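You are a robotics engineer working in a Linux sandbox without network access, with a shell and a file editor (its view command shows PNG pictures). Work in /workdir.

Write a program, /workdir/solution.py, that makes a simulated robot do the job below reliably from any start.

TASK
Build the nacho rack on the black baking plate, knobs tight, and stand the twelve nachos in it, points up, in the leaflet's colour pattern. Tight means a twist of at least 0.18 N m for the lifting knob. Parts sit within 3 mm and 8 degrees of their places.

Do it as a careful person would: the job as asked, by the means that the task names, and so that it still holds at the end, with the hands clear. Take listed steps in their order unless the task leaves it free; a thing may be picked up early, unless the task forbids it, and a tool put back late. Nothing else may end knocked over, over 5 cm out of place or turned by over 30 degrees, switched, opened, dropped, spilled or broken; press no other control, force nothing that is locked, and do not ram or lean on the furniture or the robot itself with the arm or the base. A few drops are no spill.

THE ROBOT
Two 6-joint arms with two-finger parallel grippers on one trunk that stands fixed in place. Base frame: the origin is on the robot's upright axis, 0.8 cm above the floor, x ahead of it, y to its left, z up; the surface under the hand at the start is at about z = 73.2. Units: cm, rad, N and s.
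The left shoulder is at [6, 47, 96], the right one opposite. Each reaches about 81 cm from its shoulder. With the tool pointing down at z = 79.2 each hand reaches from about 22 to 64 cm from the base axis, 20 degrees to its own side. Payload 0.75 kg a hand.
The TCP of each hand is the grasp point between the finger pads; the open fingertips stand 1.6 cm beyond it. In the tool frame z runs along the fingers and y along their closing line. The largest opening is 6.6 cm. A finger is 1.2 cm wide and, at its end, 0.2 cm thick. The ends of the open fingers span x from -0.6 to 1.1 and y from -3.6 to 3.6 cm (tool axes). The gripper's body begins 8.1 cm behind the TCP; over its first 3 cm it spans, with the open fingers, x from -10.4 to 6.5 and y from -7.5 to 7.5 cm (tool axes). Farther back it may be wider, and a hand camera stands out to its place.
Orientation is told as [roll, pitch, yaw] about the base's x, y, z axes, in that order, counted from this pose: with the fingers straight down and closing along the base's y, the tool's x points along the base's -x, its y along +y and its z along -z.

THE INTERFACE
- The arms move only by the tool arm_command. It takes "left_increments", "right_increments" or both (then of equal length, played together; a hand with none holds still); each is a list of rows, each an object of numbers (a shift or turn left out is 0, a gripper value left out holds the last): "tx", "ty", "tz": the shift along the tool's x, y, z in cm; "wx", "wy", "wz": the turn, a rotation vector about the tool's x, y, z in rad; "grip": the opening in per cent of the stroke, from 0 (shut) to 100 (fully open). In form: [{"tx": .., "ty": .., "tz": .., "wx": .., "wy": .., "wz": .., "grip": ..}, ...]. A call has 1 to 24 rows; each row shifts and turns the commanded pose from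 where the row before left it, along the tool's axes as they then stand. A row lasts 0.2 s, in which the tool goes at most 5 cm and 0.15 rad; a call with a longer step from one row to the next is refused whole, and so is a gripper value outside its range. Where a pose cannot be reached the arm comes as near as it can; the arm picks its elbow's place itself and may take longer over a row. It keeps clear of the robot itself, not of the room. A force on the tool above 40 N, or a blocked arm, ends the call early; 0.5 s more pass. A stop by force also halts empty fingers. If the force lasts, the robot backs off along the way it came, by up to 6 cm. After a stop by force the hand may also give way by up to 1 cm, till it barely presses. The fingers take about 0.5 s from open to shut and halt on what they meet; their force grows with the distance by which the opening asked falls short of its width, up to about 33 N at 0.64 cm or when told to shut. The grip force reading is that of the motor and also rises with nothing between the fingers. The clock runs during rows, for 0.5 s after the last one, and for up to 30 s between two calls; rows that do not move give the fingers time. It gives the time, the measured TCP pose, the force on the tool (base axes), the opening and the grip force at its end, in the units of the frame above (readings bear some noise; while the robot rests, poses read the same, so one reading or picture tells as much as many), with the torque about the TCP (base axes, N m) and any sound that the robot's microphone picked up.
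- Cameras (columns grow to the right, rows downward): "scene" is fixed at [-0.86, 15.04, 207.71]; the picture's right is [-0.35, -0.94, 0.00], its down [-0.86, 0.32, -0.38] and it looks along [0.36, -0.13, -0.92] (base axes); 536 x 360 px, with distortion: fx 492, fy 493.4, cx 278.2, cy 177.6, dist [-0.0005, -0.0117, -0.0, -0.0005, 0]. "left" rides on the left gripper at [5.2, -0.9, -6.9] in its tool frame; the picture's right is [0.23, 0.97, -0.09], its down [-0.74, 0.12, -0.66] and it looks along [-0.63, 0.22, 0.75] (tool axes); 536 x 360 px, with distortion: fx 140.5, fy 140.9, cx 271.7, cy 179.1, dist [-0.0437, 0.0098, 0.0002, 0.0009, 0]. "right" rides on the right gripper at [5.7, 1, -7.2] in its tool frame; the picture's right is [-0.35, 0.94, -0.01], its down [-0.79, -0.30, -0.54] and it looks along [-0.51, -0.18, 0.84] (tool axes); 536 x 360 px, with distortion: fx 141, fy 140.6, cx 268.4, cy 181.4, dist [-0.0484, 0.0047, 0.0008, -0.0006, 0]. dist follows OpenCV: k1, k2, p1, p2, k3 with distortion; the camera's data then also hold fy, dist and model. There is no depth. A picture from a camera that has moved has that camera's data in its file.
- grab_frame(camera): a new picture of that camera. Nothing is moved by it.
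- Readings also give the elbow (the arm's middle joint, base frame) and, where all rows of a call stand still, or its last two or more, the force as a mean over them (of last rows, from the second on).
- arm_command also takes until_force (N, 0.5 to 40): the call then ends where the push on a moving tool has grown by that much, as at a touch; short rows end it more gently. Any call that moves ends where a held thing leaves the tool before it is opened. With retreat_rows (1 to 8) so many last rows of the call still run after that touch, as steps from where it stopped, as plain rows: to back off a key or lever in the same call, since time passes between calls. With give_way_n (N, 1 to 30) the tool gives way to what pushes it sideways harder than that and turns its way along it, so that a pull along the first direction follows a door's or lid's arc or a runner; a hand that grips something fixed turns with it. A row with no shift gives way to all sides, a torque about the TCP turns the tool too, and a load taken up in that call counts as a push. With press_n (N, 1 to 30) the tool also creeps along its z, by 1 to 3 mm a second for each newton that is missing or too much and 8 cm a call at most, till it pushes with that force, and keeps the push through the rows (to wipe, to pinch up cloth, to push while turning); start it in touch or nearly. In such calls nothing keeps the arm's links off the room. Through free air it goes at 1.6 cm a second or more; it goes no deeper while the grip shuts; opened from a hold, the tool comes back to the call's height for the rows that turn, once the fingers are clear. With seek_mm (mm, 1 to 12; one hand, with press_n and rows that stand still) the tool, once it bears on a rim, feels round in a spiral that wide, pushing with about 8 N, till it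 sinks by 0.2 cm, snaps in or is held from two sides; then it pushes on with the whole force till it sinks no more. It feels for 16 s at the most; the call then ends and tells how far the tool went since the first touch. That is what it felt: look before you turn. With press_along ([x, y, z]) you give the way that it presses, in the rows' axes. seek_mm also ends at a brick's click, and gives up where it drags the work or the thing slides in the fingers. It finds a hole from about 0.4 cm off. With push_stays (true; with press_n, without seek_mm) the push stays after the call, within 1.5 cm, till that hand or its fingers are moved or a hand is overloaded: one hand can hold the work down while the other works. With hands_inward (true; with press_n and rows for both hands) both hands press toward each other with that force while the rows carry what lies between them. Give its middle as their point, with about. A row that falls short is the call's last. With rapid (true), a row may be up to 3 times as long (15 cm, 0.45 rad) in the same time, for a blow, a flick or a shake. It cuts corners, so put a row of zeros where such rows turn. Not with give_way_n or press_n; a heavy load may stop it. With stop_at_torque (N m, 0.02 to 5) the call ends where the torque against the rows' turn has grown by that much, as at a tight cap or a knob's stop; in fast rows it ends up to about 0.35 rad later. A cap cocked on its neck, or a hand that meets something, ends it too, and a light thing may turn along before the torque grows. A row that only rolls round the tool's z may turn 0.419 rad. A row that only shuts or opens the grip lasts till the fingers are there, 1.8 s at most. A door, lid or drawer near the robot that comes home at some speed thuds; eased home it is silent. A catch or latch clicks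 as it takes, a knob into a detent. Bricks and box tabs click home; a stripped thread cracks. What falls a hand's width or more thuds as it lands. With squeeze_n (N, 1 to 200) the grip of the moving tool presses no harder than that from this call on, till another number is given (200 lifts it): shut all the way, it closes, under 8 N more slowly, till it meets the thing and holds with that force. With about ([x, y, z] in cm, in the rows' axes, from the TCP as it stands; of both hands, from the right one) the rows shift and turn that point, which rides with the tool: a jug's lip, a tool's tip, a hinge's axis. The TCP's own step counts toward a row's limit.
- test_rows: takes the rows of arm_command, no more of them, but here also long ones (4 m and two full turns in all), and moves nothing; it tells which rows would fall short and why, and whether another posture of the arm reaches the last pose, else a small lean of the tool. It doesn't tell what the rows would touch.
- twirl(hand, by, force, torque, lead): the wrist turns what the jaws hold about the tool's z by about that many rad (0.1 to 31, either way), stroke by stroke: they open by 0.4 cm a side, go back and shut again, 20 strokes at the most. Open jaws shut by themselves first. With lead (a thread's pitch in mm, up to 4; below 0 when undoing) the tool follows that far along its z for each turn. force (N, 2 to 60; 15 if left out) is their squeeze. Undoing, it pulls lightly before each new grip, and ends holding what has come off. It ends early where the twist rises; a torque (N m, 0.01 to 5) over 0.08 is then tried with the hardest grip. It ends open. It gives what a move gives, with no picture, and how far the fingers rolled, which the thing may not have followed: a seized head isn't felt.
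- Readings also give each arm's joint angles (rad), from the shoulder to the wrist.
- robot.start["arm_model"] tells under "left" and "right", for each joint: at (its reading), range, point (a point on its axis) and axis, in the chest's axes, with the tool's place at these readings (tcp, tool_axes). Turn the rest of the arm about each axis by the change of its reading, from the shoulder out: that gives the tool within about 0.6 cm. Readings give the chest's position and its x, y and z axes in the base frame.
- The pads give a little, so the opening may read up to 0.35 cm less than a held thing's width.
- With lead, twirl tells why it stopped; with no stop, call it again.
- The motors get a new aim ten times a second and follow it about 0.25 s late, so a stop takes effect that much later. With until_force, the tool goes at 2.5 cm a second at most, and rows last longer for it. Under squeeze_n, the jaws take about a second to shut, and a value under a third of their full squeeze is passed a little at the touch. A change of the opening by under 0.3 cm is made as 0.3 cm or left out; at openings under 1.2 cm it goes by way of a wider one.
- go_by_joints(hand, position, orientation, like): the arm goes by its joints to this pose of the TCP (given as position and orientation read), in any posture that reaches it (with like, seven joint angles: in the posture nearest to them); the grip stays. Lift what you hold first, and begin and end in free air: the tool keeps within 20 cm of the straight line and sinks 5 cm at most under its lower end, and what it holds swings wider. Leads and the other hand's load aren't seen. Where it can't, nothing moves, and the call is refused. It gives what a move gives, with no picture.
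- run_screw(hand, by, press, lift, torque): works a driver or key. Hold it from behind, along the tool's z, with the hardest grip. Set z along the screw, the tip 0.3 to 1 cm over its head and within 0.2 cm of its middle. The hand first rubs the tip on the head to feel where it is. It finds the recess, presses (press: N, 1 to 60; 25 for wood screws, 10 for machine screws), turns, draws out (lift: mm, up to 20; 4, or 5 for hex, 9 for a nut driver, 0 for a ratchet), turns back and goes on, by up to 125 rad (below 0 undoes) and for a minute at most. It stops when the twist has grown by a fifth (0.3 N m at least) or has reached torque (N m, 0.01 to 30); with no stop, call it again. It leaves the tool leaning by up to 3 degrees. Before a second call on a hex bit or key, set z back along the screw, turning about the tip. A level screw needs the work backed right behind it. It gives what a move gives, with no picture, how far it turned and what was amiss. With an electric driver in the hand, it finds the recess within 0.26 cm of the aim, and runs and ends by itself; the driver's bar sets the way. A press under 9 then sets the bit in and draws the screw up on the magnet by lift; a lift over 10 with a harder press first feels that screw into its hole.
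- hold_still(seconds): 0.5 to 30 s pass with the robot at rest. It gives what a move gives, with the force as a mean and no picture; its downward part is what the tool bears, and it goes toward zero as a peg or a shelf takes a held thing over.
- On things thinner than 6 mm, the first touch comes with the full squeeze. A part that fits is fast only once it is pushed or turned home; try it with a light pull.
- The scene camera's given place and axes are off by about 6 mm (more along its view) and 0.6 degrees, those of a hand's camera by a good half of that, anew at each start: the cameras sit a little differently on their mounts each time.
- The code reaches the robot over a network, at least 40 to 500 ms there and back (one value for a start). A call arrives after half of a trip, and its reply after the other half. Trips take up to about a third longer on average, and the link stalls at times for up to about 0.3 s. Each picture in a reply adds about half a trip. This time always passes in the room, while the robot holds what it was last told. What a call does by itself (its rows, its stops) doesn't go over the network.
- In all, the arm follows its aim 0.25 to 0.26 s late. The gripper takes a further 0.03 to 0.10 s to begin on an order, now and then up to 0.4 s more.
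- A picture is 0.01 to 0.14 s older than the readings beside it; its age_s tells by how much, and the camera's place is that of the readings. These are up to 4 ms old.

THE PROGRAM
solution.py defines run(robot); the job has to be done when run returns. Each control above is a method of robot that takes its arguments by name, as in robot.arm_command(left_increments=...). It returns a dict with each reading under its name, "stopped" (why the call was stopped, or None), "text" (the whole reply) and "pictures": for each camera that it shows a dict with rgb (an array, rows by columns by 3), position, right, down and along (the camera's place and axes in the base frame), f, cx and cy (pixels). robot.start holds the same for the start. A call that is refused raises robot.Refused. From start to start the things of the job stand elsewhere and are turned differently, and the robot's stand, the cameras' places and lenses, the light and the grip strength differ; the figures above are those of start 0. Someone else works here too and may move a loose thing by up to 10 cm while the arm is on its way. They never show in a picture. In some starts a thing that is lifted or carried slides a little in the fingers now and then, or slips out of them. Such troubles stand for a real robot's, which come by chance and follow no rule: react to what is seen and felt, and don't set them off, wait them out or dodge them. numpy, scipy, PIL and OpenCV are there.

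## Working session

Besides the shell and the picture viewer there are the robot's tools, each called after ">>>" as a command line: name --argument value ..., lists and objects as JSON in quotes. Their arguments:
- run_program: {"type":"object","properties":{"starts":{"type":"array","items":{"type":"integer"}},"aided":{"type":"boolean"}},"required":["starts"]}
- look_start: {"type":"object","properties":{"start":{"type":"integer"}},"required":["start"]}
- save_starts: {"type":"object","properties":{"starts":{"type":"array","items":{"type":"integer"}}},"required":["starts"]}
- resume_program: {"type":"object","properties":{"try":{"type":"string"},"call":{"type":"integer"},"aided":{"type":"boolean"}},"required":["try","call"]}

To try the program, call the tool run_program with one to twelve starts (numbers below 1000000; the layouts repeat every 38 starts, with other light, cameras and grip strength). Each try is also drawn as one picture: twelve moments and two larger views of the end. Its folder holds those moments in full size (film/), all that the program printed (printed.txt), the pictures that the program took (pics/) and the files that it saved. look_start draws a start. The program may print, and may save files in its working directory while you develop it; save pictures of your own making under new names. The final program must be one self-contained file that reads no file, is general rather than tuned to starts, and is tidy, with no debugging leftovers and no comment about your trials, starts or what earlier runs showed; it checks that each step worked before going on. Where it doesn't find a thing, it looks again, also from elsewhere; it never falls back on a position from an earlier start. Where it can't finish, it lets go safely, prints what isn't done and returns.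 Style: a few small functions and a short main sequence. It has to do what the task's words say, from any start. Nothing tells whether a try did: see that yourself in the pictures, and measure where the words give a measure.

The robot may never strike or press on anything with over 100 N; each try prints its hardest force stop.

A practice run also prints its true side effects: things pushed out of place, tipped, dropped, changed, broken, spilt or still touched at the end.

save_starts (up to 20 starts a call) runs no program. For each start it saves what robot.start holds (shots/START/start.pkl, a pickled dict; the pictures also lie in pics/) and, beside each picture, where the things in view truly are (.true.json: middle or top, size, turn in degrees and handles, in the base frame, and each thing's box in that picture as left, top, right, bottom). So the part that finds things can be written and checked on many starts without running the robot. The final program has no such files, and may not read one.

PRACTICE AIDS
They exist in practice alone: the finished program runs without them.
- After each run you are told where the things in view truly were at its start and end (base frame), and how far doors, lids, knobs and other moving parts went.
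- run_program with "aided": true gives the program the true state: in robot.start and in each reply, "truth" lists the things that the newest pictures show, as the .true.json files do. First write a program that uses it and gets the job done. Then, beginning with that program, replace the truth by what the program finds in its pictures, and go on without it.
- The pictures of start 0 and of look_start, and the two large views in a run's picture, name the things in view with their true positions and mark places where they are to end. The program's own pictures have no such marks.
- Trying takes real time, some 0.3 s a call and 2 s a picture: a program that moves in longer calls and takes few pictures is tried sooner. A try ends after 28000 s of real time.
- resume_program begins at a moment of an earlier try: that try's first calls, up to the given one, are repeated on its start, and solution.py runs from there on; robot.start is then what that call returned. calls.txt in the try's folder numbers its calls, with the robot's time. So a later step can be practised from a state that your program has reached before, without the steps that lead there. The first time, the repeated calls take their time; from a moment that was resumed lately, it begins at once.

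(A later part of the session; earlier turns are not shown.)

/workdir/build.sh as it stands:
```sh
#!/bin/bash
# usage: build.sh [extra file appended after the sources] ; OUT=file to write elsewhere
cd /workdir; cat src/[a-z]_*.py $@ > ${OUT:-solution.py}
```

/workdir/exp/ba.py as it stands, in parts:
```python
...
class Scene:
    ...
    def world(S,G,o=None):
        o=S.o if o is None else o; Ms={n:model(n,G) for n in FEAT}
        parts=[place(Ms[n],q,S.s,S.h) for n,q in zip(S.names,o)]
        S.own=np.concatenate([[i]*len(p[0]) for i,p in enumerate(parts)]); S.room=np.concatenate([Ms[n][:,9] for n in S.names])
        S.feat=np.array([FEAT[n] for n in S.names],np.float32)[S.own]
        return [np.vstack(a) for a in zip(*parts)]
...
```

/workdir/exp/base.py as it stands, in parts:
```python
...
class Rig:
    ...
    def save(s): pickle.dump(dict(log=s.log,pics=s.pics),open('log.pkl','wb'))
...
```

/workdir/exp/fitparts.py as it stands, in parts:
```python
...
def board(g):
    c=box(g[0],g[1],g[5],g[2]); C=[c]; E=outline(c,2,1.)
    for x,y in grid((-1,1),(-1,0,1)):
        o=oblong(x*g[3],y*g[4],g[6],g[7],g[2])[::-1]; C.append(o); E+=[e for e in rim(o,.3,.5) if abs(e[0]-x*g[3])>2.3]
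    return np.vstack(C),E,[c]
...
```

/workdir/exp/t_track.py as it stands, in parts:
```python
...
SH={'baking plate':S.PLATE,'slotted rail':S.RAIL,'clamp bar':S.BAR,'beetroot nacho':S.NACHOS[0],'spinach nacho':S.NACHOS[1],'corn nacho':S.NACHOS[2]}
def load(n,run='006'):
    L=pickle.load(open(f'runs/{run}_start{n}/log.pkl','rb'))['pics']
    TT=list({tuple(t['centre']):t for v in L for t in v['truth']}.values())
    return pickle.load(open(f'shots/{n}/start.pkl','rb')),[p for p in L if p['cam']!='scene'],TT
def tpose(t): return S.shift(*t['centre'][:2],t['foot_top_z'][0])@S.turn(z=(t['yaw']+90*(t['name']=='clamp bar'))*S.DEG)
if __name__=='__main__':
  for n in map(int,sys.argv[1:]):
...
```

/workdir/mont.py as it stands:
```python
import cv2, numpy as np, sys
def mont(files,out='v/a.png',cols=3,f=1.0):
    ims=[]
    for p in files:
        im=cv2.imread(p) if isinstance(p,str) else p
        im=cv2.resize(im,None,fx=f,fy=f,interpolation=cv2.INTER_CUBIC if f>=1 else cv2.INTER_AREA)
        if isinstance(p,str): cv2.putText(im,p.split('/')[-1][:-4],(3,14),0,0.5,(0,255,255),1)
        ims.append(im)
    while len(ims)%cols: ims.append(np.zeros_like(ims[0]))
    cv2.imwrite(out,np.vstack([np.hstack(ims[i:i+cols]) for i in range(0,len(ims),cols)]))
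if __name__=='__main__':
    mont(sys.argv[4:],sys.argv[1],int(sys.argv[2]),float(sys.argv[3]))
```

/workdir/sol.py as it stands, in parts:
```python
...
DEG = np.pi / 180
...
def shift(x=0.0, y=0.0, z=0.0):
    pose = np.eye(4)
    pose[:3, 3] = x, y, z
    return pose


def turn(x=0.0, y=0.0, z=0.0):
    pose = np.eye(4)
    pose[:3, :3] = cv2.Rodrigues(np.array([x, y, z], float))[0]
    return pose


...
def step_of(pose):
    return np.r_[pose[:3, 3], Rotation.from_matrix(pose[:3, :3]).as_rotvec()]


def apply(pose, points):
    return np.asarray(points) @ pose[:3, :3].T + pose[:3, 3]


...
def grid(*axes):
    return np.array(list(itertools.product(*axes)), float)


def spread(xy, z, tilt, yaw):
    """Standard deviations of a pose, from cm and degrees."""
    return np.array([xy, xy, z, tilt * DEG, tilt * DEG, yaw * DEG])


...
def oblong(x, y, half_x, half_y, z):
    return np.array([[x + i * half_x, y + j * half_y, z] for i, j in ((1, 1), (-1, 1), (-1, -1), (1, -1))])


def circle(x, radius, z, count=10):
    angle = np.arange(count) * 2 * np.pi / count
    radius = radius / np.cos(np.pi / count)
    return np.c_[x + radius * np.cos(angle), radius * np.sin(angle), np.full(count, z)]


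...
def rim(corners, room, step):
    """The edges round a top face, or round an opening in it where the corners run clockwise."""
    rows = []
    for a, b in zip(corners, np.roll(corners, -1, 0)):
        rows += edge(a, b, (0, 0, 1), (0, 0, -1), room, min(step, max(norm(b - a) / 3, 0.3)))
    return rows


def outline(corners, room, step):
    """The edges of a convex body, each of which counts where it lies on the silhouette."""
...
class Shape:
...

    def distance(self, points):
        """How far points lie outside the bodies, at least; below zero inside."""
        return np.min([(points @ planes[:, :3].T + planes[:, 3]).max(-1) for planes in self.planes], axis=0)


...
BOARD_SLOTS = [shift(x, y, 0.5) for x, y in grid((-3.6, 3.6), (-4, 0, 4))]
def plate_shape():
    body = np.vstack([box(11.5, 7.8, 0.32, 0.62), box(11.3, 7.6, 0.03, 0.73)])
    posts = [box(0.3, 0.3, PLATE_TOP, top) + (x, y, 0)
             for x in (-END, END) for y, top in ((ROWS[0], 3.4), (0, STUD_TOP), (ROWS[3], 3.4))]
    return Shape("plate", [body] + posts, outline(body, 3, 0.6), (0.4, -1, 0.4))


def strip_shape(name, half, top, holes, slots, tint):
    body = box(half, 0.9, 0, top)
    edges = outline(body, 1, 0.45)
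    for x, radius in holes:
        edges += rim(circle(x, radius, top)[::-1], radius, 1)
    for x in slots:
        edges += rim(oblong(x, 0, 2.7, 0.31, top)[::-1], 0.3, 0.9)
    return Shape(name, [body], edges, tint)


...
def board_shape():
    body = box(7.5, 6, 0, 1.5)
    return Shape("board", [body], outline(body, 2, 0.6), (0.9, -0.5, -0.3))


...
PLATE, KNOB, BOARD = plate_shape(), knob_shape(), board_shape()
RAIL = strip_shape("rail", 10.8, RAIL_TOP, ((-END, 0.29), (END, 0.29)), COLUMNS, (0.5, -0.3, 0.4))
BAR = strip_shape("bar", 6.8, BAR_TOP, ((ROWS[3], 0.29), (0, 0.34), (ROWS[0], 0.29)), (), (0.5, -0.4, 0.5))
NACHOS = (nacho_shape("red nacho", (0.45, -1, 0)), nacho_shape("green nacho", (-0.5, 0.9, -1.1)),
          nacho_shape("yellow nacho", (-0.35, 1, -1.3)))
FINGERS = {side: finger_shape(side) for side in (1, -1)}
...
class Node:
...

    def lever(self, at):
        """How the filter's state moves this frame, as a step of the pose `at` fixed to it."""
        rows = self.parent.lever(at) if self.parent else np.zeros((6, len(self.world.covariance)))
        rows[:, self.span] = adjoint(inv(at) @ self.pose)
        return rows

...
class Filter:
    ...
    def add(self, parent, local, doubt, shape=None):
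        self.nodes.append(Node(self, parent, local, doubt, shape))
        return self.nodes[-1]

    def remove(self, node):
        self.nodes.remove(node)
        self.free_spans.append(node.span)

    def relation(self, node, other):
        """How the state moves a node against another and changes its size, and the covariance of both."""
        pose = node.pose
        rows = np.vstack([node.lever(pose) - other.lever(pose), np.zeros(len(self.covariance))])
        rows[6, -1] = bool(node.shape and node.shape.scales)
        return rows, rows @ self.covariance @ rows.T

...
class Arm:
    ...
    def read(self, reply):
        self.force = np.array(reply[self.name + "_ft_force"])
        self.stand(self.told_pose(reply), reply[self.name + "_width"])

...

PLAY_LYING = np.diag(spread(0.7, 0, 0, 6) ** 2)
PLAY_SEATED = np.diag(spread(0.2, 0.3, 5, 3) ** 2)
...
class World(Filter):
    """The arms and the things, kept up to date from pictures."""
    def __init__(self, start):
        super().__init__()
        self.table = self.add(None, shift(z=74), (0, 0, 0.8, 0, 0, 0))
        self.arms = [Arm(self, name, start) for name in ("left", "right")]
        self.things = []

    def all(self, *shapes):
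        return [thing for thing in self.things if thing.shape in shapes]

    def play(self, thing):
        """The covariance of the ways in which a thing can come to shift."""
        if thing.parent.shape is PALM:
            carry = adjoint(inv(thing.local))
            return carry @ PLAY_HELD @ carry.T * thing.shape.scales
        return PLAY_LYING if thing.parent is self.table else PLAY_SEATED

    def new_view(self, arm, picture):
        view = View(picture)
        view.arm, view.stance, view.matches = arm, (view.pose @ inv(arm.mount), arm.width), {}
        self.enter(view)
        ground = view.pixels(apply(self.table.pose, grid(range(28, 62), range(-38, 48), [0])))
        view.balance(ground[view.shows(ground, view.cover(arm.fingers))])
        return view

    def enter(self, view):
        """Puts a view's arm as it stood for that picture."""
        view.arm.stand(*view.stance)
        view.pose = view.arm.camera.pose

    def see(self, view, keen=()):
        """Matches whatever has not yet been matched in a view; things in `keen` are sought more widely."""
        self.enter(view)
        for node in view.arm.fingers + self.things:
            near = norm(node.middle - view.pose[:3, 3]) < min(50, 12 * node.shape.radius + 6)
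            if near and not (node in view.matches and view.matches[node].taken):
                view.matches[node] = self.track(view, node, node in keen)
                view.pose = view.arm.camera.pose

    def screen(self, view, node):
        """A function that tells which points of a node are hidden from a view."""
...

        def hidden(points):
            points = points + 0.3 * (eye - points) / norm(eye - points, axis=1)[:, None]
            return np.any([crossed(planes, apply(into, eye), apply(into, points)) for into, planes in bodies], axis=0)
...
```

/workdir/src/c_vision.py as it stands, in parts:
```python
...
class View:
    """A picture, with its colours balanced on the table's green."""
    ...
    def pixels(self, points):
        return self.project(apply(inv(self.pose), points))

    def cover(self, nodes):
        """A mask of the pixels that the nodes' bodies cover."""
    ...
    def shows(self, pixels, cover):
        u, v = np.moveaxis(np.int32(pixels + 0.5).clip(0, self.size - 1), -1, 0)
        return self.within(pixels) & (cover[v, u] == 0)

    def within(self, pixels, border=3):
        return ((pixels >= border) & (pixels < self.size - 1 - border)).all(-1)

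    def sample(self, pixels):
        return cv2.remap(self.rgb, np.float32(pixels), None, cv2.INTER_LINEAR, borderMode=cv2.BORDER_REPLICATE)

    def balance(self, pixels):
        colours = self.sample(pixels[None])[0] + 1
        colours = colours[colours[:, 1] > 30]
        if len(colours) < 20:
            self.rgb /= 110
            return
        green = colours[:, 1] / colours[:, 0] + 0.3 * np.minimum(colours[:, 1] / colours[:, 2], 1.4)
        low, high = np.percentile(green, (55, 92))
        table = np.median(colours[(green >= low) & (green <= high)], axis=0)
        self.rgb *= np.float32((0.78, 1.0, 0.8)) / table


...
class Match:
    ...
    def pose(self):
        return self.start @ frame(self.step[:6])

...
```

View /workdir/v/a.png

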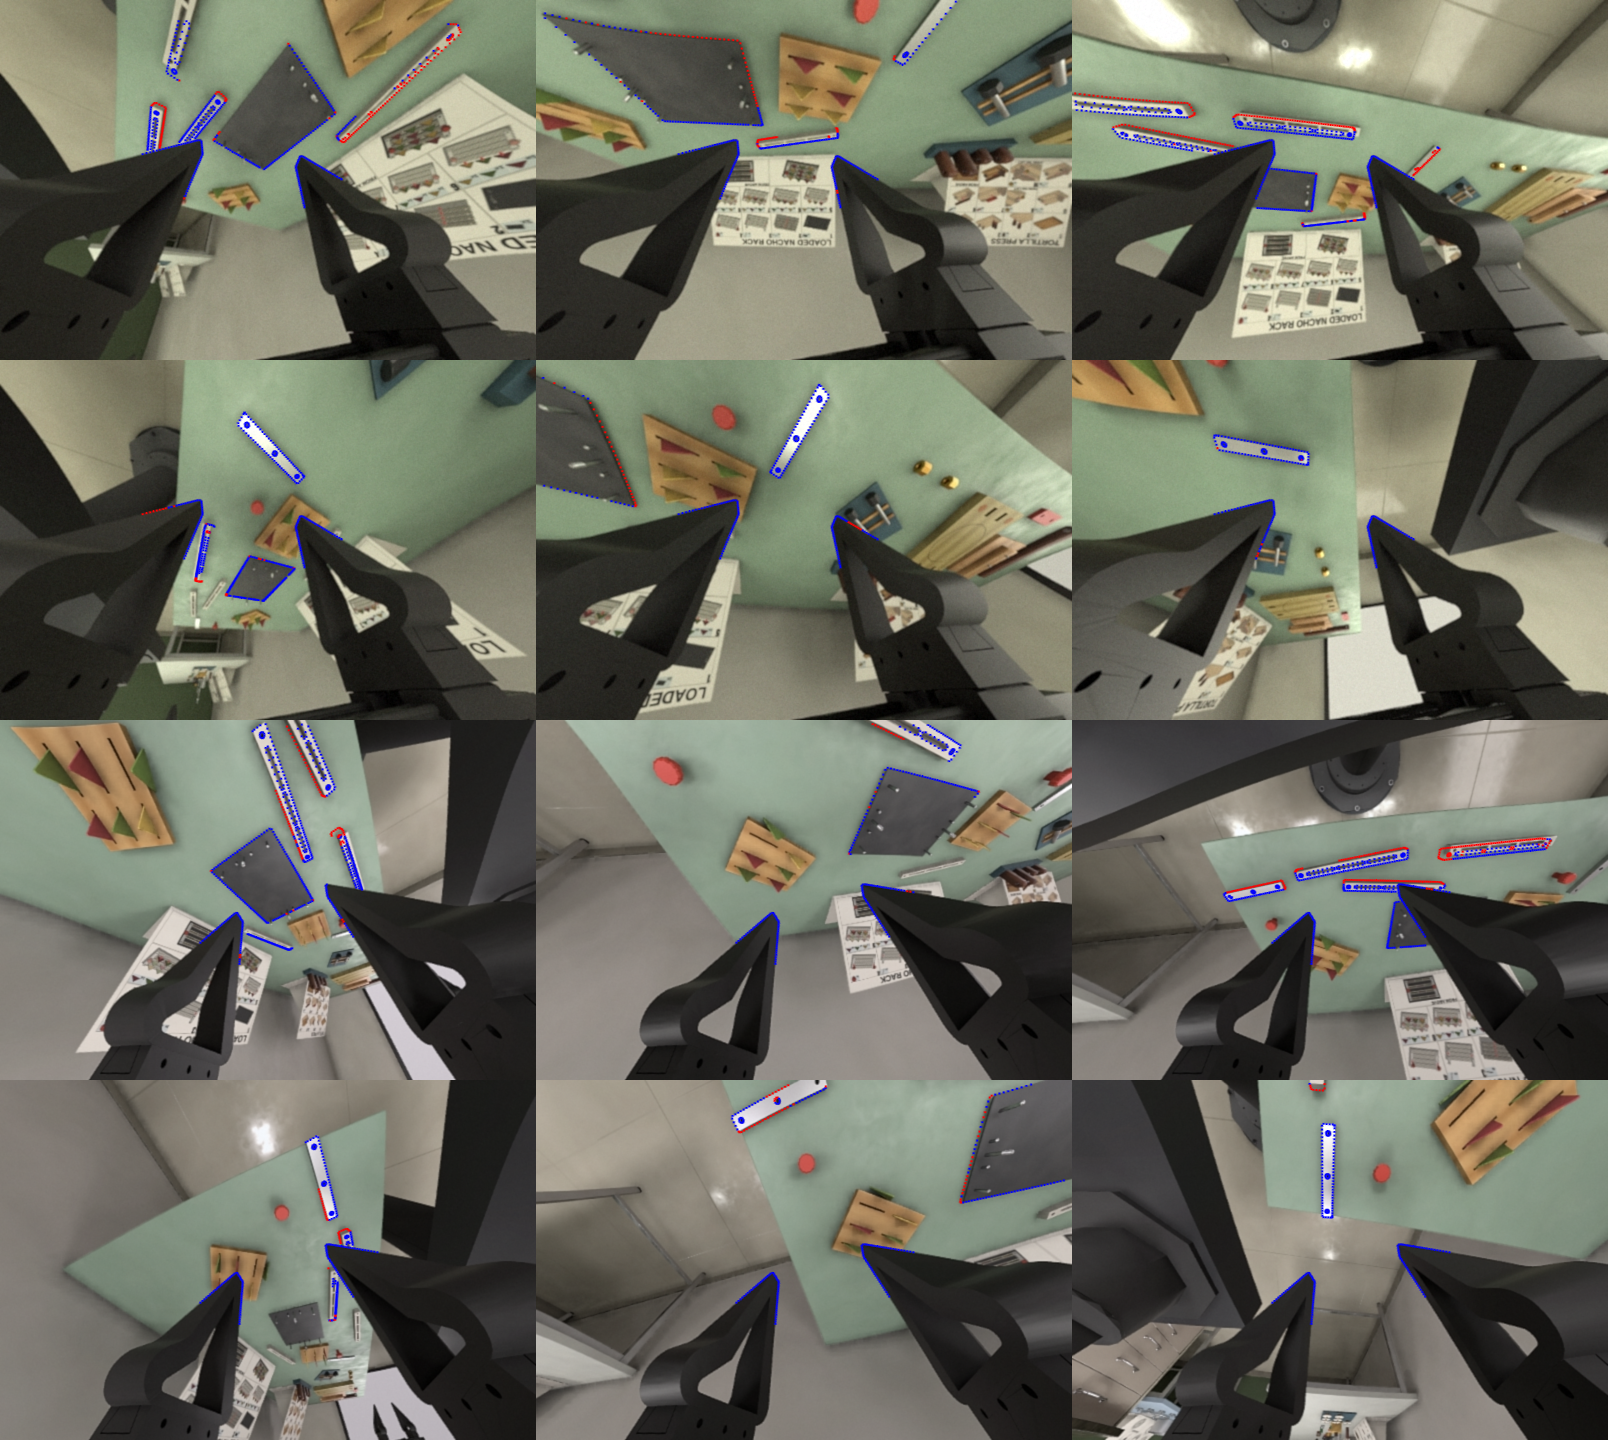

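```bash
cd /workdir && cat > /tmp/t.py <<'E'
import sys; sys.path[:0]=['/workdir','/workdir/exp']
from t_track import *
import cv2
ims=[]
for n in (0,4,10,14,17,21,22,25,27,29,32,35):
    st,L,TT=load(n); c=[]
    for name,k in (('slotted rail',3),('baking plate',1)):
      c=[]
      for p in L:
        v=S.View(p['pic'])
        for t in TT:
            if t['name']==name:
              for e in (1,-1):
                q=S.apply(tpose(t),[e*9,0 if k==3 else 6,.8]); u=v.pixels(q); d=S.apply(np.linalg.inv(tpose(t)),v.pose[:3,3])
                if v.within(u,25) and u[1]<140: c.append((np.linalg.norm(q-v.pose[:3,3])-1.2*min(abs(d[1]),12),id(v)+len(c),v,u))
      for _,_,v,u in sorted(c)[:k]:
        ims.append(cv2.resize(cv2.getRectSubPix(np.ascontiguousarray(v.picture['rgb'][...,::-1]),(48,48),tuple(map(float,np.round(u)+.5))),None,fx=4,fy=4,interpolation=cv2.INTER_CUBIC))
mont(ims,'v/a.png',8)
E
python /tmp/t.py
```

```text
(no output)
```

View /workdir/v/a.png

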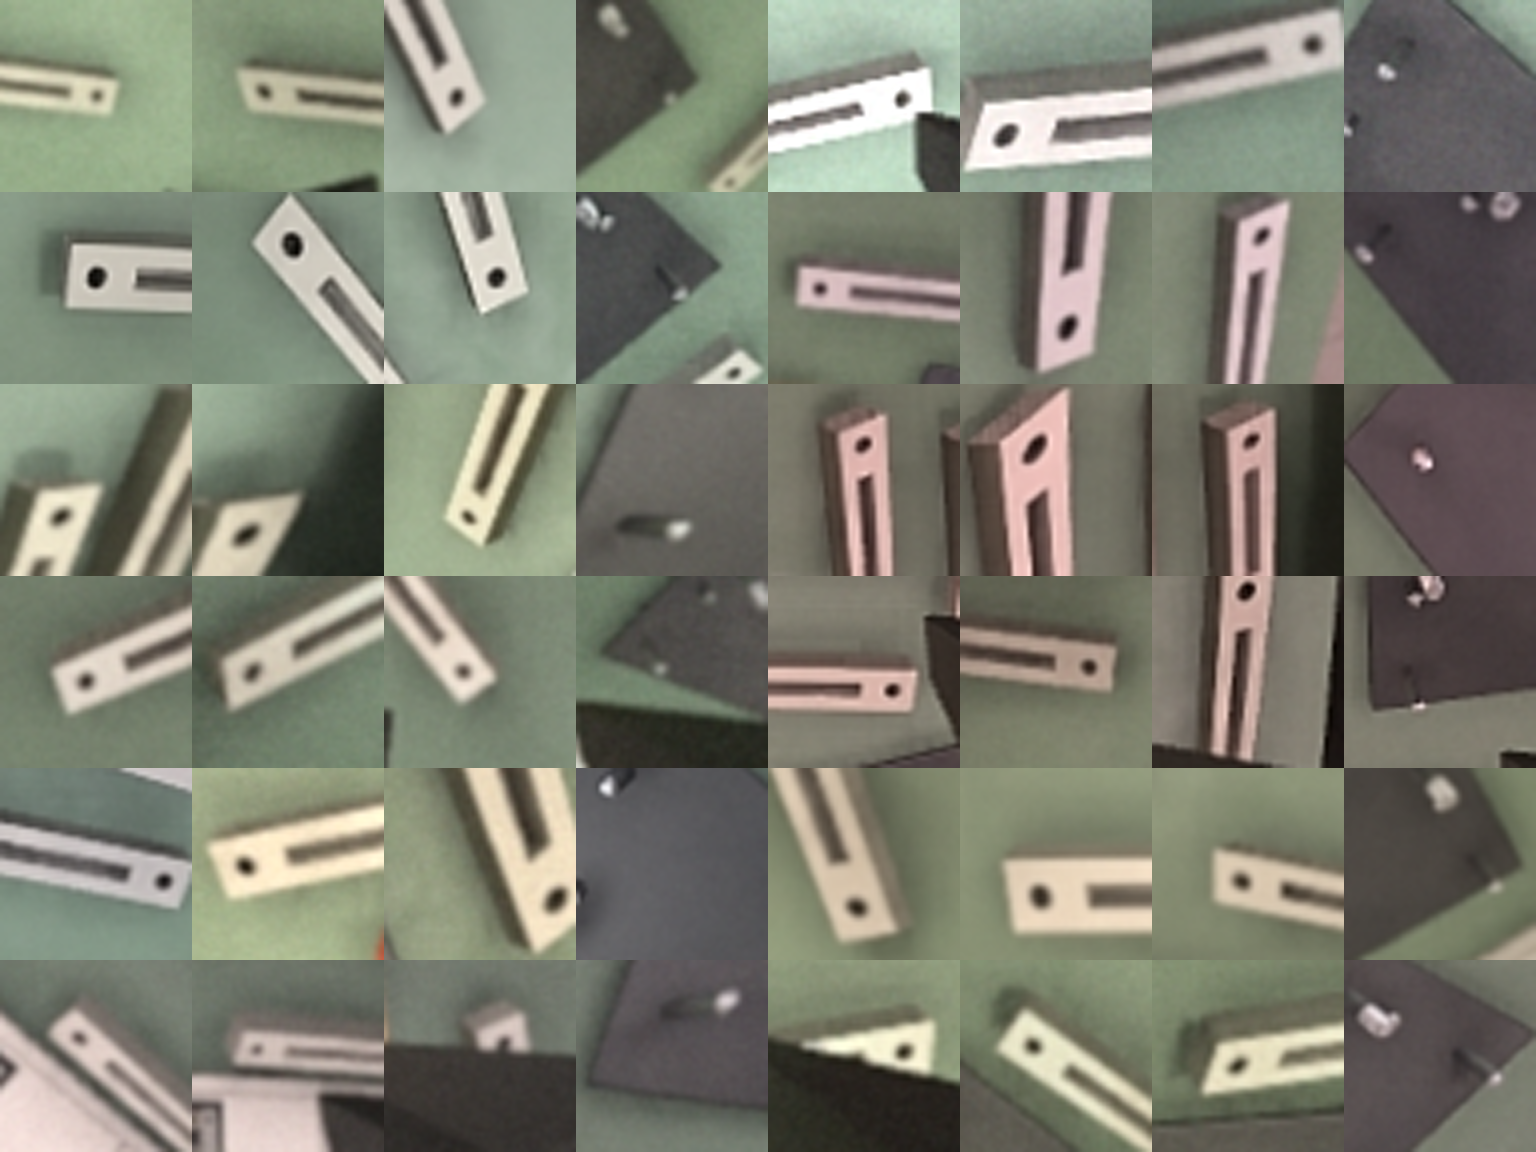

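```bash
cd /workdir && python - <<'E'
s=open('/workdir/src/b_shapes.py').read()
s=s.replace("    edges = outline(body, 1, 0.45)\n","    edges = rim(oblong(0, 0, half, 0.9, top), 0.6, 0.6)\n")
s=s.replace('outline(body, 2, 0.6), (0.9, -0.5, -0.3))','rim(oblong(0, 0, 7.5, 6, 1.5), 2, 0.6), (1, -0.4, -0.3))')
s=s.replace("(0.4, -1, 0.4)","(0.6, -1.6, 0.5)").replace("(0.5, -0.3, 0.4)","(0.5, -0.1, 0.3)").replace("(0.5, -0.4, 0.5)","(0.6, -0.5, 0.6)")
open('/workdir/src/b_shapes.py','w').write(s)
E
OUT=sol.py ./build.sh; python exp/t_track.py 0;  python exp/t_track.py 4 10 14 17 21 22 25 27 29 32 35
```

```text
f 52:0.99 f 52:0.98 p 125:1.00 r 55:1.00 r 65:1.00 r 69:0.96 r 85:1.00
f 52:0.97 f 52:1.00 p 73:0.98 r 86:0.88 b 34:1.00
f 52:1.00 f 52:1.00 p 73:1.00 r 146:1.00 r 87:1.00 r 91:0.98 b 41:0.62
f 52:1.00 f 52:0.82 p 126:0.99 r 114:0.98 b 82:1.00
f 52:0.88 f 52:1.00 p 49:0.90 b 82:1.00
f 52:1.00 f 52:0.94 b 82:0.99
f 30:0.95 f 52:0.96 p 126:0.99 r 101:1.00 r 68:1.00 r 52:0.91 r 74:1.00
f 52:0.96 f 52:1.00 p 111:0.98 r 75:1.00
f 52:0.96 f 52:1.00 p 47:1.00 r 142:1.00 r 146:1.00 r 89:1.00 b 78:1.00
f 52:1.00 f 52:1.00 r 26:1.00 r 81:0.94 b 82:1.00
f 52:1.00 f 52:1.00 p 74:0.88 b 66:1.00
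f 52:1.00 f 52:1.00 b 82:1.00
0 time 1.0 h 73.20 73.39 scale 0.933 0.930 [0.   0.11 0.1  0.15 0.06 0.15 0.09]
4 time 1.0 h 74.30 74.32 scale 1.075 1.074 [0.   0.3  0.16 0.25 0.19 0.44 0.2 ]
10 time 1.3 h 74.70 74.54 scale 0.924 0.922 [0.   0.13 0.11 0.06 0.09 0.15 0.06]
14 time 1.1 h 73.90 73.96 scale 1.077 1.078 [0.   0.93 0.51 1.05 0.71 1.24 0.42]
17 time 1.3 h 73.50 73.69 scale 0.977 0.978 [0.   0.13 0.08 0.17 0.12 0.01 0.17]
21 time 1.4 h 73.60 73.71 scale 0.978 0.978 [0.   0.06 0.08 0.05 0.08 0.2  0.03]
22 time 0.9 h 74.50 74.48 scale 0.935 0.935 [0.   0.23 0.17 0.21 0.1  0.24 0.22]
25 time 1.3 h 73.00 73.24 scale 1.048 1.048 [0.   0.09 0.01 0.09 0.06 0.12 0.07]
27 time 1.6 h 73.70 73.66 scale 1.078 1.078 [0.   0.11 0.13 0.08 0.13 0.17 0.18]
29 time 1.0 h 73.60 73.74 scale 0.943 0.943 [0.   0.   0.09 0.1  0.11 0.06 0.03]
32 time 1.0 h 73.80 73.87 scale 1.028 1.026 [0.   0.14 0.14 0.06 0.12 0.2  0.16]
35 time 1.1 h 75.00 74.83 scale 0.994 0.996 [0.   0.17 0.19 0.03 0.18 0.32 0.24]
```

```bash
cd /workdir && python exp/t_track.py 14 | cut -c1-150; cat > /tmp/t.py <<'E'
import sys; sys.path[:0]=['/workdir','/workdir/exp']
from t_track import *
import cv2
C={}
for n in (0,4,10,14,17,21,22,25,27,29,32,35):
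    st,L,TT=load(n); W=S.World(st); h=[t for t in TT if 'plate' in t['name']][0]['foot_top_z'][0]
    for t in sorted(TT,key=lambda t:list(SH).index(t['name'])):
        x=W.add(W.table,S.shift(z=-h)@tpose(t),S.spread(.04,0,0,.4),SH[t['name']]); x.t=t; W.things.append(x)
    for sg in (1,-1):
        B=[t for t in TT if 'nacho' in t['name'] and sg*(t['centre'][1]-W.things[0].t['centre'][1])>0 and t['foot_top_z'][0]>h+.2]
        if len(B)==6: W.things.append(W.add(W.table,S.shift(*np.mean([t['centre'][:2] for t in B],0))@S.turn(z=B[0]['yaw']*S.DEG),S.spread(.04,0,0,.4),S.BOARD))
    V=[]
    for p in L:
        arm=W.arms[p['cam']=='right']; arm.read(p['st']); V.append(W.new_view(arm,p['pic']))
    for v in V+V: W.see(v)
    for v in V:
        W.enter(v)
        for x in W.things:
            if np.linalg.norm(x.middle-v.pose[:3,3])>38: continue
            nm=x.shape.name
            P={'plate':S.grid((-8,0,8),(-5,5),[.7]),'rail':S.grid((-9,9),[0],[1.6]),'bar':S.grid((-4,-2,2,4),[0],[.8]),'board':S.grid((-6.8,0,6.8),(-5,2),[1.5])}.get(nm)
            if P is None:
                e=S.apply(np.linalg.inv(x.pose),v.pose[:3,3])
                if abs(e[1])/np.linalg.norm(e)<.35: continue
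                P=np.array([[0,np.sign(e[1])*.12,2]])
            P=S.apply(x.pose,P*x.size); u=v.pixels(P); ok=v.within(u)&~W.screen(v,x)(P)
            if ok.any(): C.setdefault(nm,[]).extend(v.sample(u[ok][None])[0])
        u=v.pixels(S.apply(W.table.pose,S.grid(range(36,50,6),range(-34,44,8),[0]))); ok=v.shows(u,v.cover(v.arm.fingers+W.things))
        if ok.any(): C.setdefault('table',[]).extend(v.sample(u[ok][None])[0])
        m=(v.rgb[...,0]>2*v.rgb[...,1])&(v.rgb[...,0]>.6)&(v.cover(W.things)==0); m=cv2.erode(np.uint8(m),np.ones((5,5)))>0
        if m.any(): C.setdefault('knob',[]).extend(v.rgb[m][::15])
col={'table':(0,160,0),'plate':(0,0,0),'rail':(255,0,255),'bar':(255,0,0),'board':(0,128,255),'red nacho':(60,0,130),'green nacho':(0,255,0),'yellow nacho':(0,220,220),'knob':(0,0,255)}
im=np.full((700,1400,3),255,np.uint8)
for k,c in C.items():
    c=np.array(c)+.03; a,b,l=np.log(c[:,0]/c[:,1]),np.log(c[:,2]/c[:,1]),np.log(c.max(1))
    print(k,len(c),*[np.percentile(z,[3,25,50,75,97]) for z in (a,b,l)])
    for x,y,z in zip(a,b,l): cv2.circle(im,(int(200+x*330),int(150-y*330)),1,col[k],-1); cv2.circle(im,(int(900+x*330),int(300-z*250)),1,col[k],-1)
cv2.imwrite('v/b.png',im)
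E
python /tmp/t.py
```

```text
f 52:0.94 f 48:0.98 p 70:0.96 r 10:0.72 r 75:0.91 r 26:0.72
f 50:1.00 f 47:0.92 p 67:0.97 b 82:0.98
f 50:1.00 f 47:1.00 p 62:1.00 r 146:0.80 r 73:0.64 r 26:1.00 b 21:1.00
f 50:1.00 f 46:1.00 r 145:0.97 b 82:1.00
f 50:0.96 f 46:1.00 p 19:0.94 r 44:0.90 b 82:1.00
f 50:1.00 f 46:1.00 r 29:0.97 b 47:1.00
f 52:1.00 f 52:1.00 p 82:1.00 r 79:1.00 r 108:1.00 r 33:1.00 r 32:1.00
f 52:0.97 f 52:1.00 p 106:0.99 r 33:0.98 b 73:0.99
f 52:1.00 f 52:1.00 p 80:1.00 r 135:0.99 r 73:1.00 r 146:1.00
f 52:0.95 f 52:1.00 p 129:0.98 r 77:1.00 r 34:1.00 b 80:1.00
f 52:1.00 f 52:1.00 p 39:0.87 b 74:1.00
f 52:1.00 f 52:1.00 b 59:1.00
14 time 1.0 h 73.90 73.96 scale 1.077 1.078 [0.   0.93 0.51 1.05 0.71 1.24 0.42]
plate 239 [-0.14 -0.12 -0.11 -0.09 -0.04] [-0.14 -0.1  -0.08 -0.06 -0.01] [-0.75 -0.65 -0.58 -0.47 -0.27]
rail 220 [-0.15 -0.12 -0.1  -0.09 -0.03] [-0.19 -0.15 -0.13 -0.12 -0.07] [0.17 0.29 0.36 0.45 0.54]
yellow nacho 29 [0.03 0.05 0.08 0.1  0.13] [-0.82 -0.74 -0.69 -0.65 -0.61] [-0.33 -0.27 -0.19 -0.05  0.03]
table 1306 [-0.26 -0.24 -0.23 -0.22  0.14] [-0.48 -0.23 -0.22 -0.21 -0.18] [-0.35 -0.05  0.03  0.1   0.25]
bar 281 [-0.19 -0.14 -0.12 -0.1  -0.06] [-0.13 -0.1  -0.09 -0.07 -0.03] [-0.04  0.14  0.28  0.45  0.65]
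red nacho 90 [0.49 0.56 0.62 0.67 0.74] [-0.25 -0.15 -0.11 -0.    0.07] [-0.58 -0.48 -0.39 -0.28 -0.15]
green nacho 105 [-0.27 -0.25 -0.23 -0.21 -0.19] [-0.78 -0.73 -0.69 -0.65 -0.61] [-0.66 -0.51 -0.42 -0.32 -0.11]
knob 424 [0.68 0.73 0.78 0.84 0.97] [-0.58 -0.4  -0.27 -0.19 -0.12] [-0.18  0.1   0.25  0.36  0.47]
board 17 [0.1  0.12 0.13 0.15 0.15] [-0.5  -0.48 -0.46 -0.45 -0.44] [-0.05  0.08  0.12  0.16  0.22]
```

View /workdir/v/b.png

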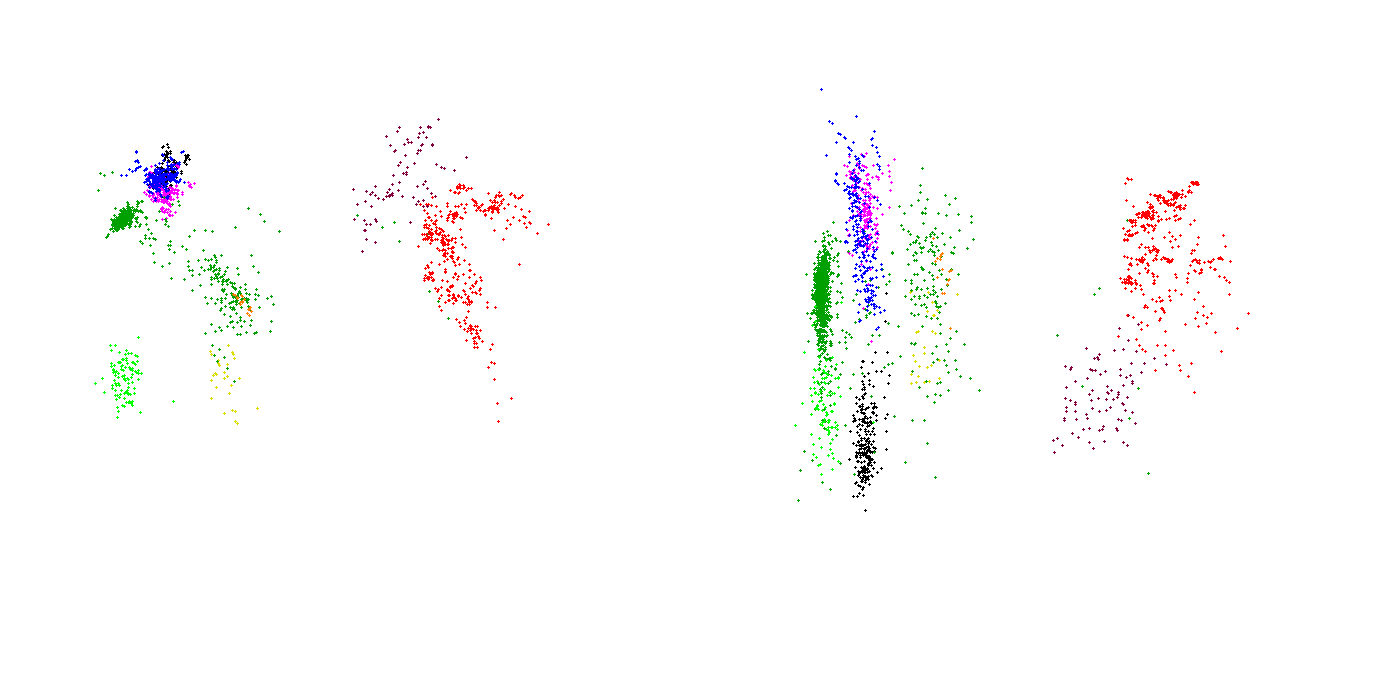

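```bash
cd /workdir
python - <<'E'
s=open('/workdir/src/b_shapes.py').read()
s+='''# The middle and the width of each colour, as the logarithms of red / green, blue / green and brightness.
TABLE_COLOUR = (-0.23, -0.22, 0), (0.06, 0.07, 0.7)
COLOURS = {
    PLATE: ((-0.11, -0.08, -0.6), (0.1, 0.12, 0.38)),
    BOARD: ((0.11, -0.43, 0.08), (0.14, 0.2, 0.45)),
    RAIL: ((-0.1, -0.13, 0.38), (0.1, 0.12, 0.35)),
    BAR: ((-0.11, -0.09, 0.3), (0.095, 0.11, 0.55)),
    KNOB: ((0.78, -0.3, 0.15), (0.3, 0.4, 0.5)),
    NACHOS[0]: ((0.6, -0.1, -0.35), (0.27, 0.28, 0.5)),
    NACHOS[1]: ((-0.23, -0.69, -0.35), (0.13, 0.25, 0.6)),
    NACHOS[2]: ((0.08, -0.74, -0.1), (0.12, 0.17, 0.6)),
}


'''
open('/workdir/src/b_shapes.py','w').write(s)
s=open('/workdir/src/c_vision.py').read()
s=s.replace('''    def balance(self''','''    def likeness(self, pixels, colour):
        red, green, blue = np.moveaxis(np.log(self.sample(pixels) + 0.03), -1, 0)
        features = red - green, blue - green, np.maximum(np.maximum(red, green), blue)
        return 1 / (1 + sum(((value - mean) / width) ** 2 for value, mean, width in zip(features, *colour)) ** 3)

    def balance(self''')
open('/workdir/src/c_vision.py','w').write(s)
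s=open('/workdir/src/d_world.py').read()
s=s.replace('''    def relation(self''','''    def save(self):
        return self.scale, self.covariance.copy(), {node: node.local for node in self.nodes}

    def restore(self, saved):
        self.scale, self.covariance, places = saved
        for node, local in places.items():
            node.local = local

    def relation(self''')
open('/workdir/src/d_world.py','w').write(s)
s=open('/workdir/src/f_scene.py').read()
s=s.replace('''        self.things = []

    def all(self, *shapes):
        return [thing for thing in self.things if thing.shape in shapes]
''','''
    def all(self, *shapes):
        return [node for shape in shapes for node in self.nodes if node.shape is shape]

    @property
    def things(self):
        return self.all(*COLOURS)
''')
open('/workdir/src/f_scene.py','w').write(s)
E
cat > src/g_find.py <<'E'
# ---------------------------------------------------------------- finding things

CELL = 0.3
CELLS = np.stack(np.meshgrid(np.arange(12, 90, CELL), np.arange(-52, 58, CELL), [0], indexing="ij"), -1)[:, :, 0]


def top_maps(world, views, colour, height):
    """For each view, how like a colour the cells at a height over the table look, and how well it sees them."""
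    points = apply(world.table.pose @ shift(z=height), CELLS)
    for view in views:
        world.enter(view)
        pixels, sight = view.pixels(points), view.pose[:3, 3] - points
        shown = view.shows(pixels, view.cover(view.arm.fingers + world.things))
        yield view.likeness(pixels, colour), shown * (sight[..., 2] * 25 / (sight ** 2).sum(-1)) ** 2


def candidates(world, views, shape, rest, heights):
    """Poses on the table where the views agree on a shape's colour, inside its outline and not around it."""
    reach = int(shape.radius * 1.1 / CELL) + 6
    patch = grid(*[np.arange(-reach, reach + 1) * CELL] * 2, [0]).reshape(2 * reach + 1, -1, 3)
    yaws = np.arange(0, 2 * np.pi, 0.7 / shape.radius)
    scores = np.zeros((len(yaws),) + CELLS.shape[:2], np.float32)
    for height in heights:
        likeness, weight = np.moveaxis(list(top_maps(world, views, COLOURS[shape], height * world.scale)), 1, 0)
        fused = np.float32((likeness * weight).sum(0) / (weight.sum(0) + 0.05))
        for score, yaw in zip(scores, yaws):
            outside = shape.distance(apply(inv(turn(z=yaw) @ rest), patch / world.scale + (0, 0, height)))
            inner, outer = outside < 0.1, abs(outside - 0.9) < 0.45
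            score += cv2.filter2D(fused, -1, (inner / inner.sum() - outer / outer.sum()) / len(heights))
    while scores.max() > 0.15:
        k, i, j = np.unravel_index(scores.argmax(), scores.shape)
        yield shift(*CELLS[i, j]) @ turn(z=yaws[k]) @ rest, scores.max()
        scores[:, max(i - 5, 0):i + 6, max(j - 5, 0):j + 6] = 0


def confirm(world, views, thing):
    """Matches a new thing in all views, and drops it unless they bear it out."""
    saved = world.save()
    views = sorted(views, key=lambda view: norm(view.pose[:3, 3] - thing.middle))
    for view in views * 2:
        world.see(view, [thing])
    matches = [view.matches[thing] for view in views if thing in view.matches]
    weights = np.array([match.count * match.share for match in matches])
    thing.q = weights @ [match.quality for match in matches] / (weights.sum() + 3)
    if thing.q > 0.62:
        return True
    world.restore(saved)
    world.remove(thing)
    return False


def find(world, views, shape, count, rest=np.eye(4), heights=None):
    """Adds things of a shape that rest on the table, till there are so many."""
    tries = 3 * count + 3
    if len(world.all(shape)) < count:
        for pose, score in candidates(world, views, shape, rest, heights or [shape.bodies[0][:, 2].max()]):
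            middle = apply(world.table.pose @ pose, shape.middle)
            if any(other.distance(middle) < 0.1 for other in world.things):
                continue
            thing = world.add(world.table, pose, spread(0.8, 0, 0, 2 + 25 / shape.radius), shape)
            confirm(world, views, thing)
            if DEBUG: print('  %s score %.2f q %.2f'%(shape.name, score, thing.q), pose[:2, 3], step_of(inv(pose) @ thing.local)[[0,1,5]])
            tries -= 1
            if len(world.all(shape)) >= count or not tries:
                break


def face_colours(world, views, nacho):
    """How like each of the three kinds a nacho's face looks."""
    total, weights = np.zeros(3), 0.02
    for view in views:
        world.enter(view)
        sight = apply(inv(nacho.pose), view.pose[:3, 3])
        points = apply(nacho.pose, np.array([(-0.7, 0, 1.8), (0.7, 0, 1.8), (0, 0, 2.2), (0, 0, 3)]) * nacho.size)
        pixels = view.pixels(points)
        weight = (view.within(pixels) & ~world.screen(view, nacho)(points, 1.2)) * (25 * sight[1] / (sight @ sight)) ** 2
        total += [view.likeness(pixels[None], COLOURS[kind])[0] @ weight for kind in NACHOS]
        weights += weight.sum()
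    return total / weights


def find_slotted_nachos(world, views, board):
    nachos = [world.add(board, world.sized(slot), IN_SLOT, NACHOS[0]) for slot in BOARD_SLOTS]
    for nacho, likeness in [(nacho, face_colours(world, views, nacho)) for nacho in nachos]:
        nacho.shape = NACHOS[likeness.argmax()]
        if DEBUG: print('  slot', likeness)
        if likeness.max() < 0.3:
            world.remove(nacho)

DEBUG = False

E
python - <<'E'
s=open('/workdir/src/f_scene.py').read()
s=s.replace('''    def see(self, view, keen=()):''','''    def see(self, view, things=None, keen=()):''').replace("for node in view.arm.fingers + self.things:","for node in view.arm.fingers + (things or self.things):")
s=s.replace('''        def hidden(points):
            points = points + 0.3 *''','''        def hidden(points, beyond=0.3):
            points = points + beyond *''')
s=s.replace('''    def play(self''','''    def sized(self, pose):
        return shift(*pose[:3, 3] * (self.scale - 1)) @ pose

    def play(self''')
s=s.replace("PLAY_LYING =","IN_SLOT = (0.1, 0.03, 0.02, 2 * DEG, 0.3 * DEG, 0.7 * DEG)\nPLAY_LYING =")
open('/workdir/src/f_scene.py','w').write(s)
s=open('/workdir/src/d_world.py').read()
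s=s.replace('''    def lever(self''','''    def distance(self, points):
        return self.shape.distance(apply(inv(self.pose), points) / self.size) * self.size

    def lever(self''')
open('/workdir/src/d_world.py','w').write(s)
E
cat > exp/t_find.py <<'E'
from t_track import *
def survey(n,run='006'):
    st,L,TT=load(n,run); W=S.World(st); V=[]
    for p in L:
        arm=W.arms[p['cam']=='right']; arm.read(p['st']); V.append(W.new_view(arm,p['pic']))
    for sh,c in ((S.PLATE,1),(S.BOARD,2),(S.RAIL,4),(S.BAR,2)): S.find(W,V,sh,c)
    for b in W.all(S.BOARD): S.find_slotted_nachos(W,V,b)
    S.find(W,V,S.KNOB,2,heights=[2.3])
    for sh in S.NACHOS: S.find(W,V,sh,4,heights=[1.2,2.4])
    for v in V: W.see(v)
    return W,V,TT
def errs(W,TT):
    P=np.array([tpose(t)[:3,3] for t in TT]); Q=np.array([min((x.pose[:3,3] for x in W.all(SH[t['name']])),key=lambda q:np.linalg.norm(q-p),default=np.zeros(3)) for t,p in zip(TT,P)])
    d=Q-P; r=P-P.mean(0); t=np.c_[-r[:,1],r[:,0],0*r[:,0]]; a=(t*(d-d.mean(0))).sum()/(t*t).sum()
    return np.r_[d.mean(0),a/S.DEG],np.linalg.norm(d-d.mean(0)-a*t,axis=1)
if __name__=='__main__':
  S.DEBUG=len(sys.argv)==2
  for n in map(int,sys.argv[1:]):
    t0=time.time(); W,V,TT=survey(n); g,e=errs(W,TT)
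    print(n,'%.0fs'%(time.time()-t0),[len(W.all(s)) for s in S.COLOURS],g,'max %.2f'%e.max(),'minq %.2f'%min(getattr(x,'q',1) for x in W.things))
E
OUT=sol.py ./build.sh; python exp/t_find.py 0;  python exp/t_find.py 4 10 14 17 21 22 25 27 29 32 35
```

```text
  plate score 0.74 q 0.97 [50.7  1.1] [-1.09  0.18 -0.  ]
  board score 0.69 q 0.91 [ 55.5 -26.2] [-0.02 -0.08  0.  ]
  board score 0.66 q 0.93 [52.8 24.5] [-0.13 -0.06  0.  ]
  rail score 0.56 q 0.99 [ 31.5 -15.1] [ 0.06 -0.08 -0.  ]
  rail score 0.52 q 0.98 [37.8 -7.6] [-0.25  0.05  0.01]
  rail score 0.50 q 0.99 [33.9 12.5] [ 0.05 -0.03 -0.02]
  rail score 0.50 q 0.38 [ 32.4 -39.1] [-0.  0. -0.]
  rail score 0.47 q 0.93 [64.8 18.2] [-0.1   0.12  0.01]
  bar score 0.83 q 0.95 [44.1 38.3] [-0.06  0.05 -0.02]
  bar score 0.82 q 0.99 [ 32.4 -35.2] [ 0.08 -0.06  0.01]
  slot [0.   0.9  0.01]
  slot [0.91 0.   0.  ]
  slot [0.01 0.   0.04]
  slot [0.81 0.   0.  ]
  slot [0.   0.9  0.01]
  slot [0.   0.01 0.99]
  slot [0.   0.96 0.  ]
  slot [0.95 0.   0.  ]
  slot [0.   0.   0.95]
  slot [0.96 0.   0.  ]
  slot [0.   0.   0.94]
  slot [0.   0.   0.97]
  knob score 0.63 q 0.97 [ 40.5 -34.6] [-0.04  0.07  0.04]
  knob score 0.62 q 0.90 [43.8 29. ] [-0.05  0.06 -0.02]
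  green nacho score 0.54 q 0.70 [ 48.9 -24.4] [ 0.09 -0.07 -0.13]
0 7s [1, 2, 4, 2, 2, 4, 4, 4] [-0.28 -0.    0.25  0.07] max 0.11 minq 0.70
4 6s [1, 2, 4, 2, 2, 4, 4, 4] [ 0.08 -0.01  0.14 -0.02] max 0.14 minq 0.82
10 7s [1, 2, 4, 2, 1, 3, 4, 4] [ 0.31  0.35 -0.01  0.6 ] max 6.98 minq 0.83
14 7s [1, 2, 4, 2, 1, 4, 3, 4] [ 0.42  0.59  0.01 -0.77] max 10.12 minq 0.80
17 10s [1, 2, 4, 2, 1, 4, 4, 4] [-0.13 -0.04  0.05  0.02] max 0.11 minq 0.68
21 12s [1, 2, 3, 2, 1, 4, 3, 4] [ 0.66  2.69 -0.02  1.42] max 40.91 minq 0.76
22 7s [1, 2, 4, 2, 2, 4, 4, 3] [-0.02 -0.33 -0.04 -0.23] max 0.08 minq 0.79
25 6s [1, 2, 4, 2, 1, 4, 4, 4] [0.05 0.13 0.22 0.13] max 0.13 minq 0.92
27 7s [1, 2, 4, 2, 2, 4, 4, 3] [ 0.04 -0.07 -0.05 -0.24] max 0.08 minq 0.86
29 7s [1, 2, 4, 2, 1, 3, 4, 4] [ 0.1  -0.45  0.08  0.8 ] max 5.72 minq 0.90
32 6s [1, 2, 4, 2, 1, 4, 4, 4] [-0.09 -0.09  0.04 -0.05] max 0.18 minq 0.90
35 5s [1, 2, 4, 2, 2, 4, 4, 4] [-0.13 -0.17 -0.05 -0.06] max 0.13 minq 0.83
```

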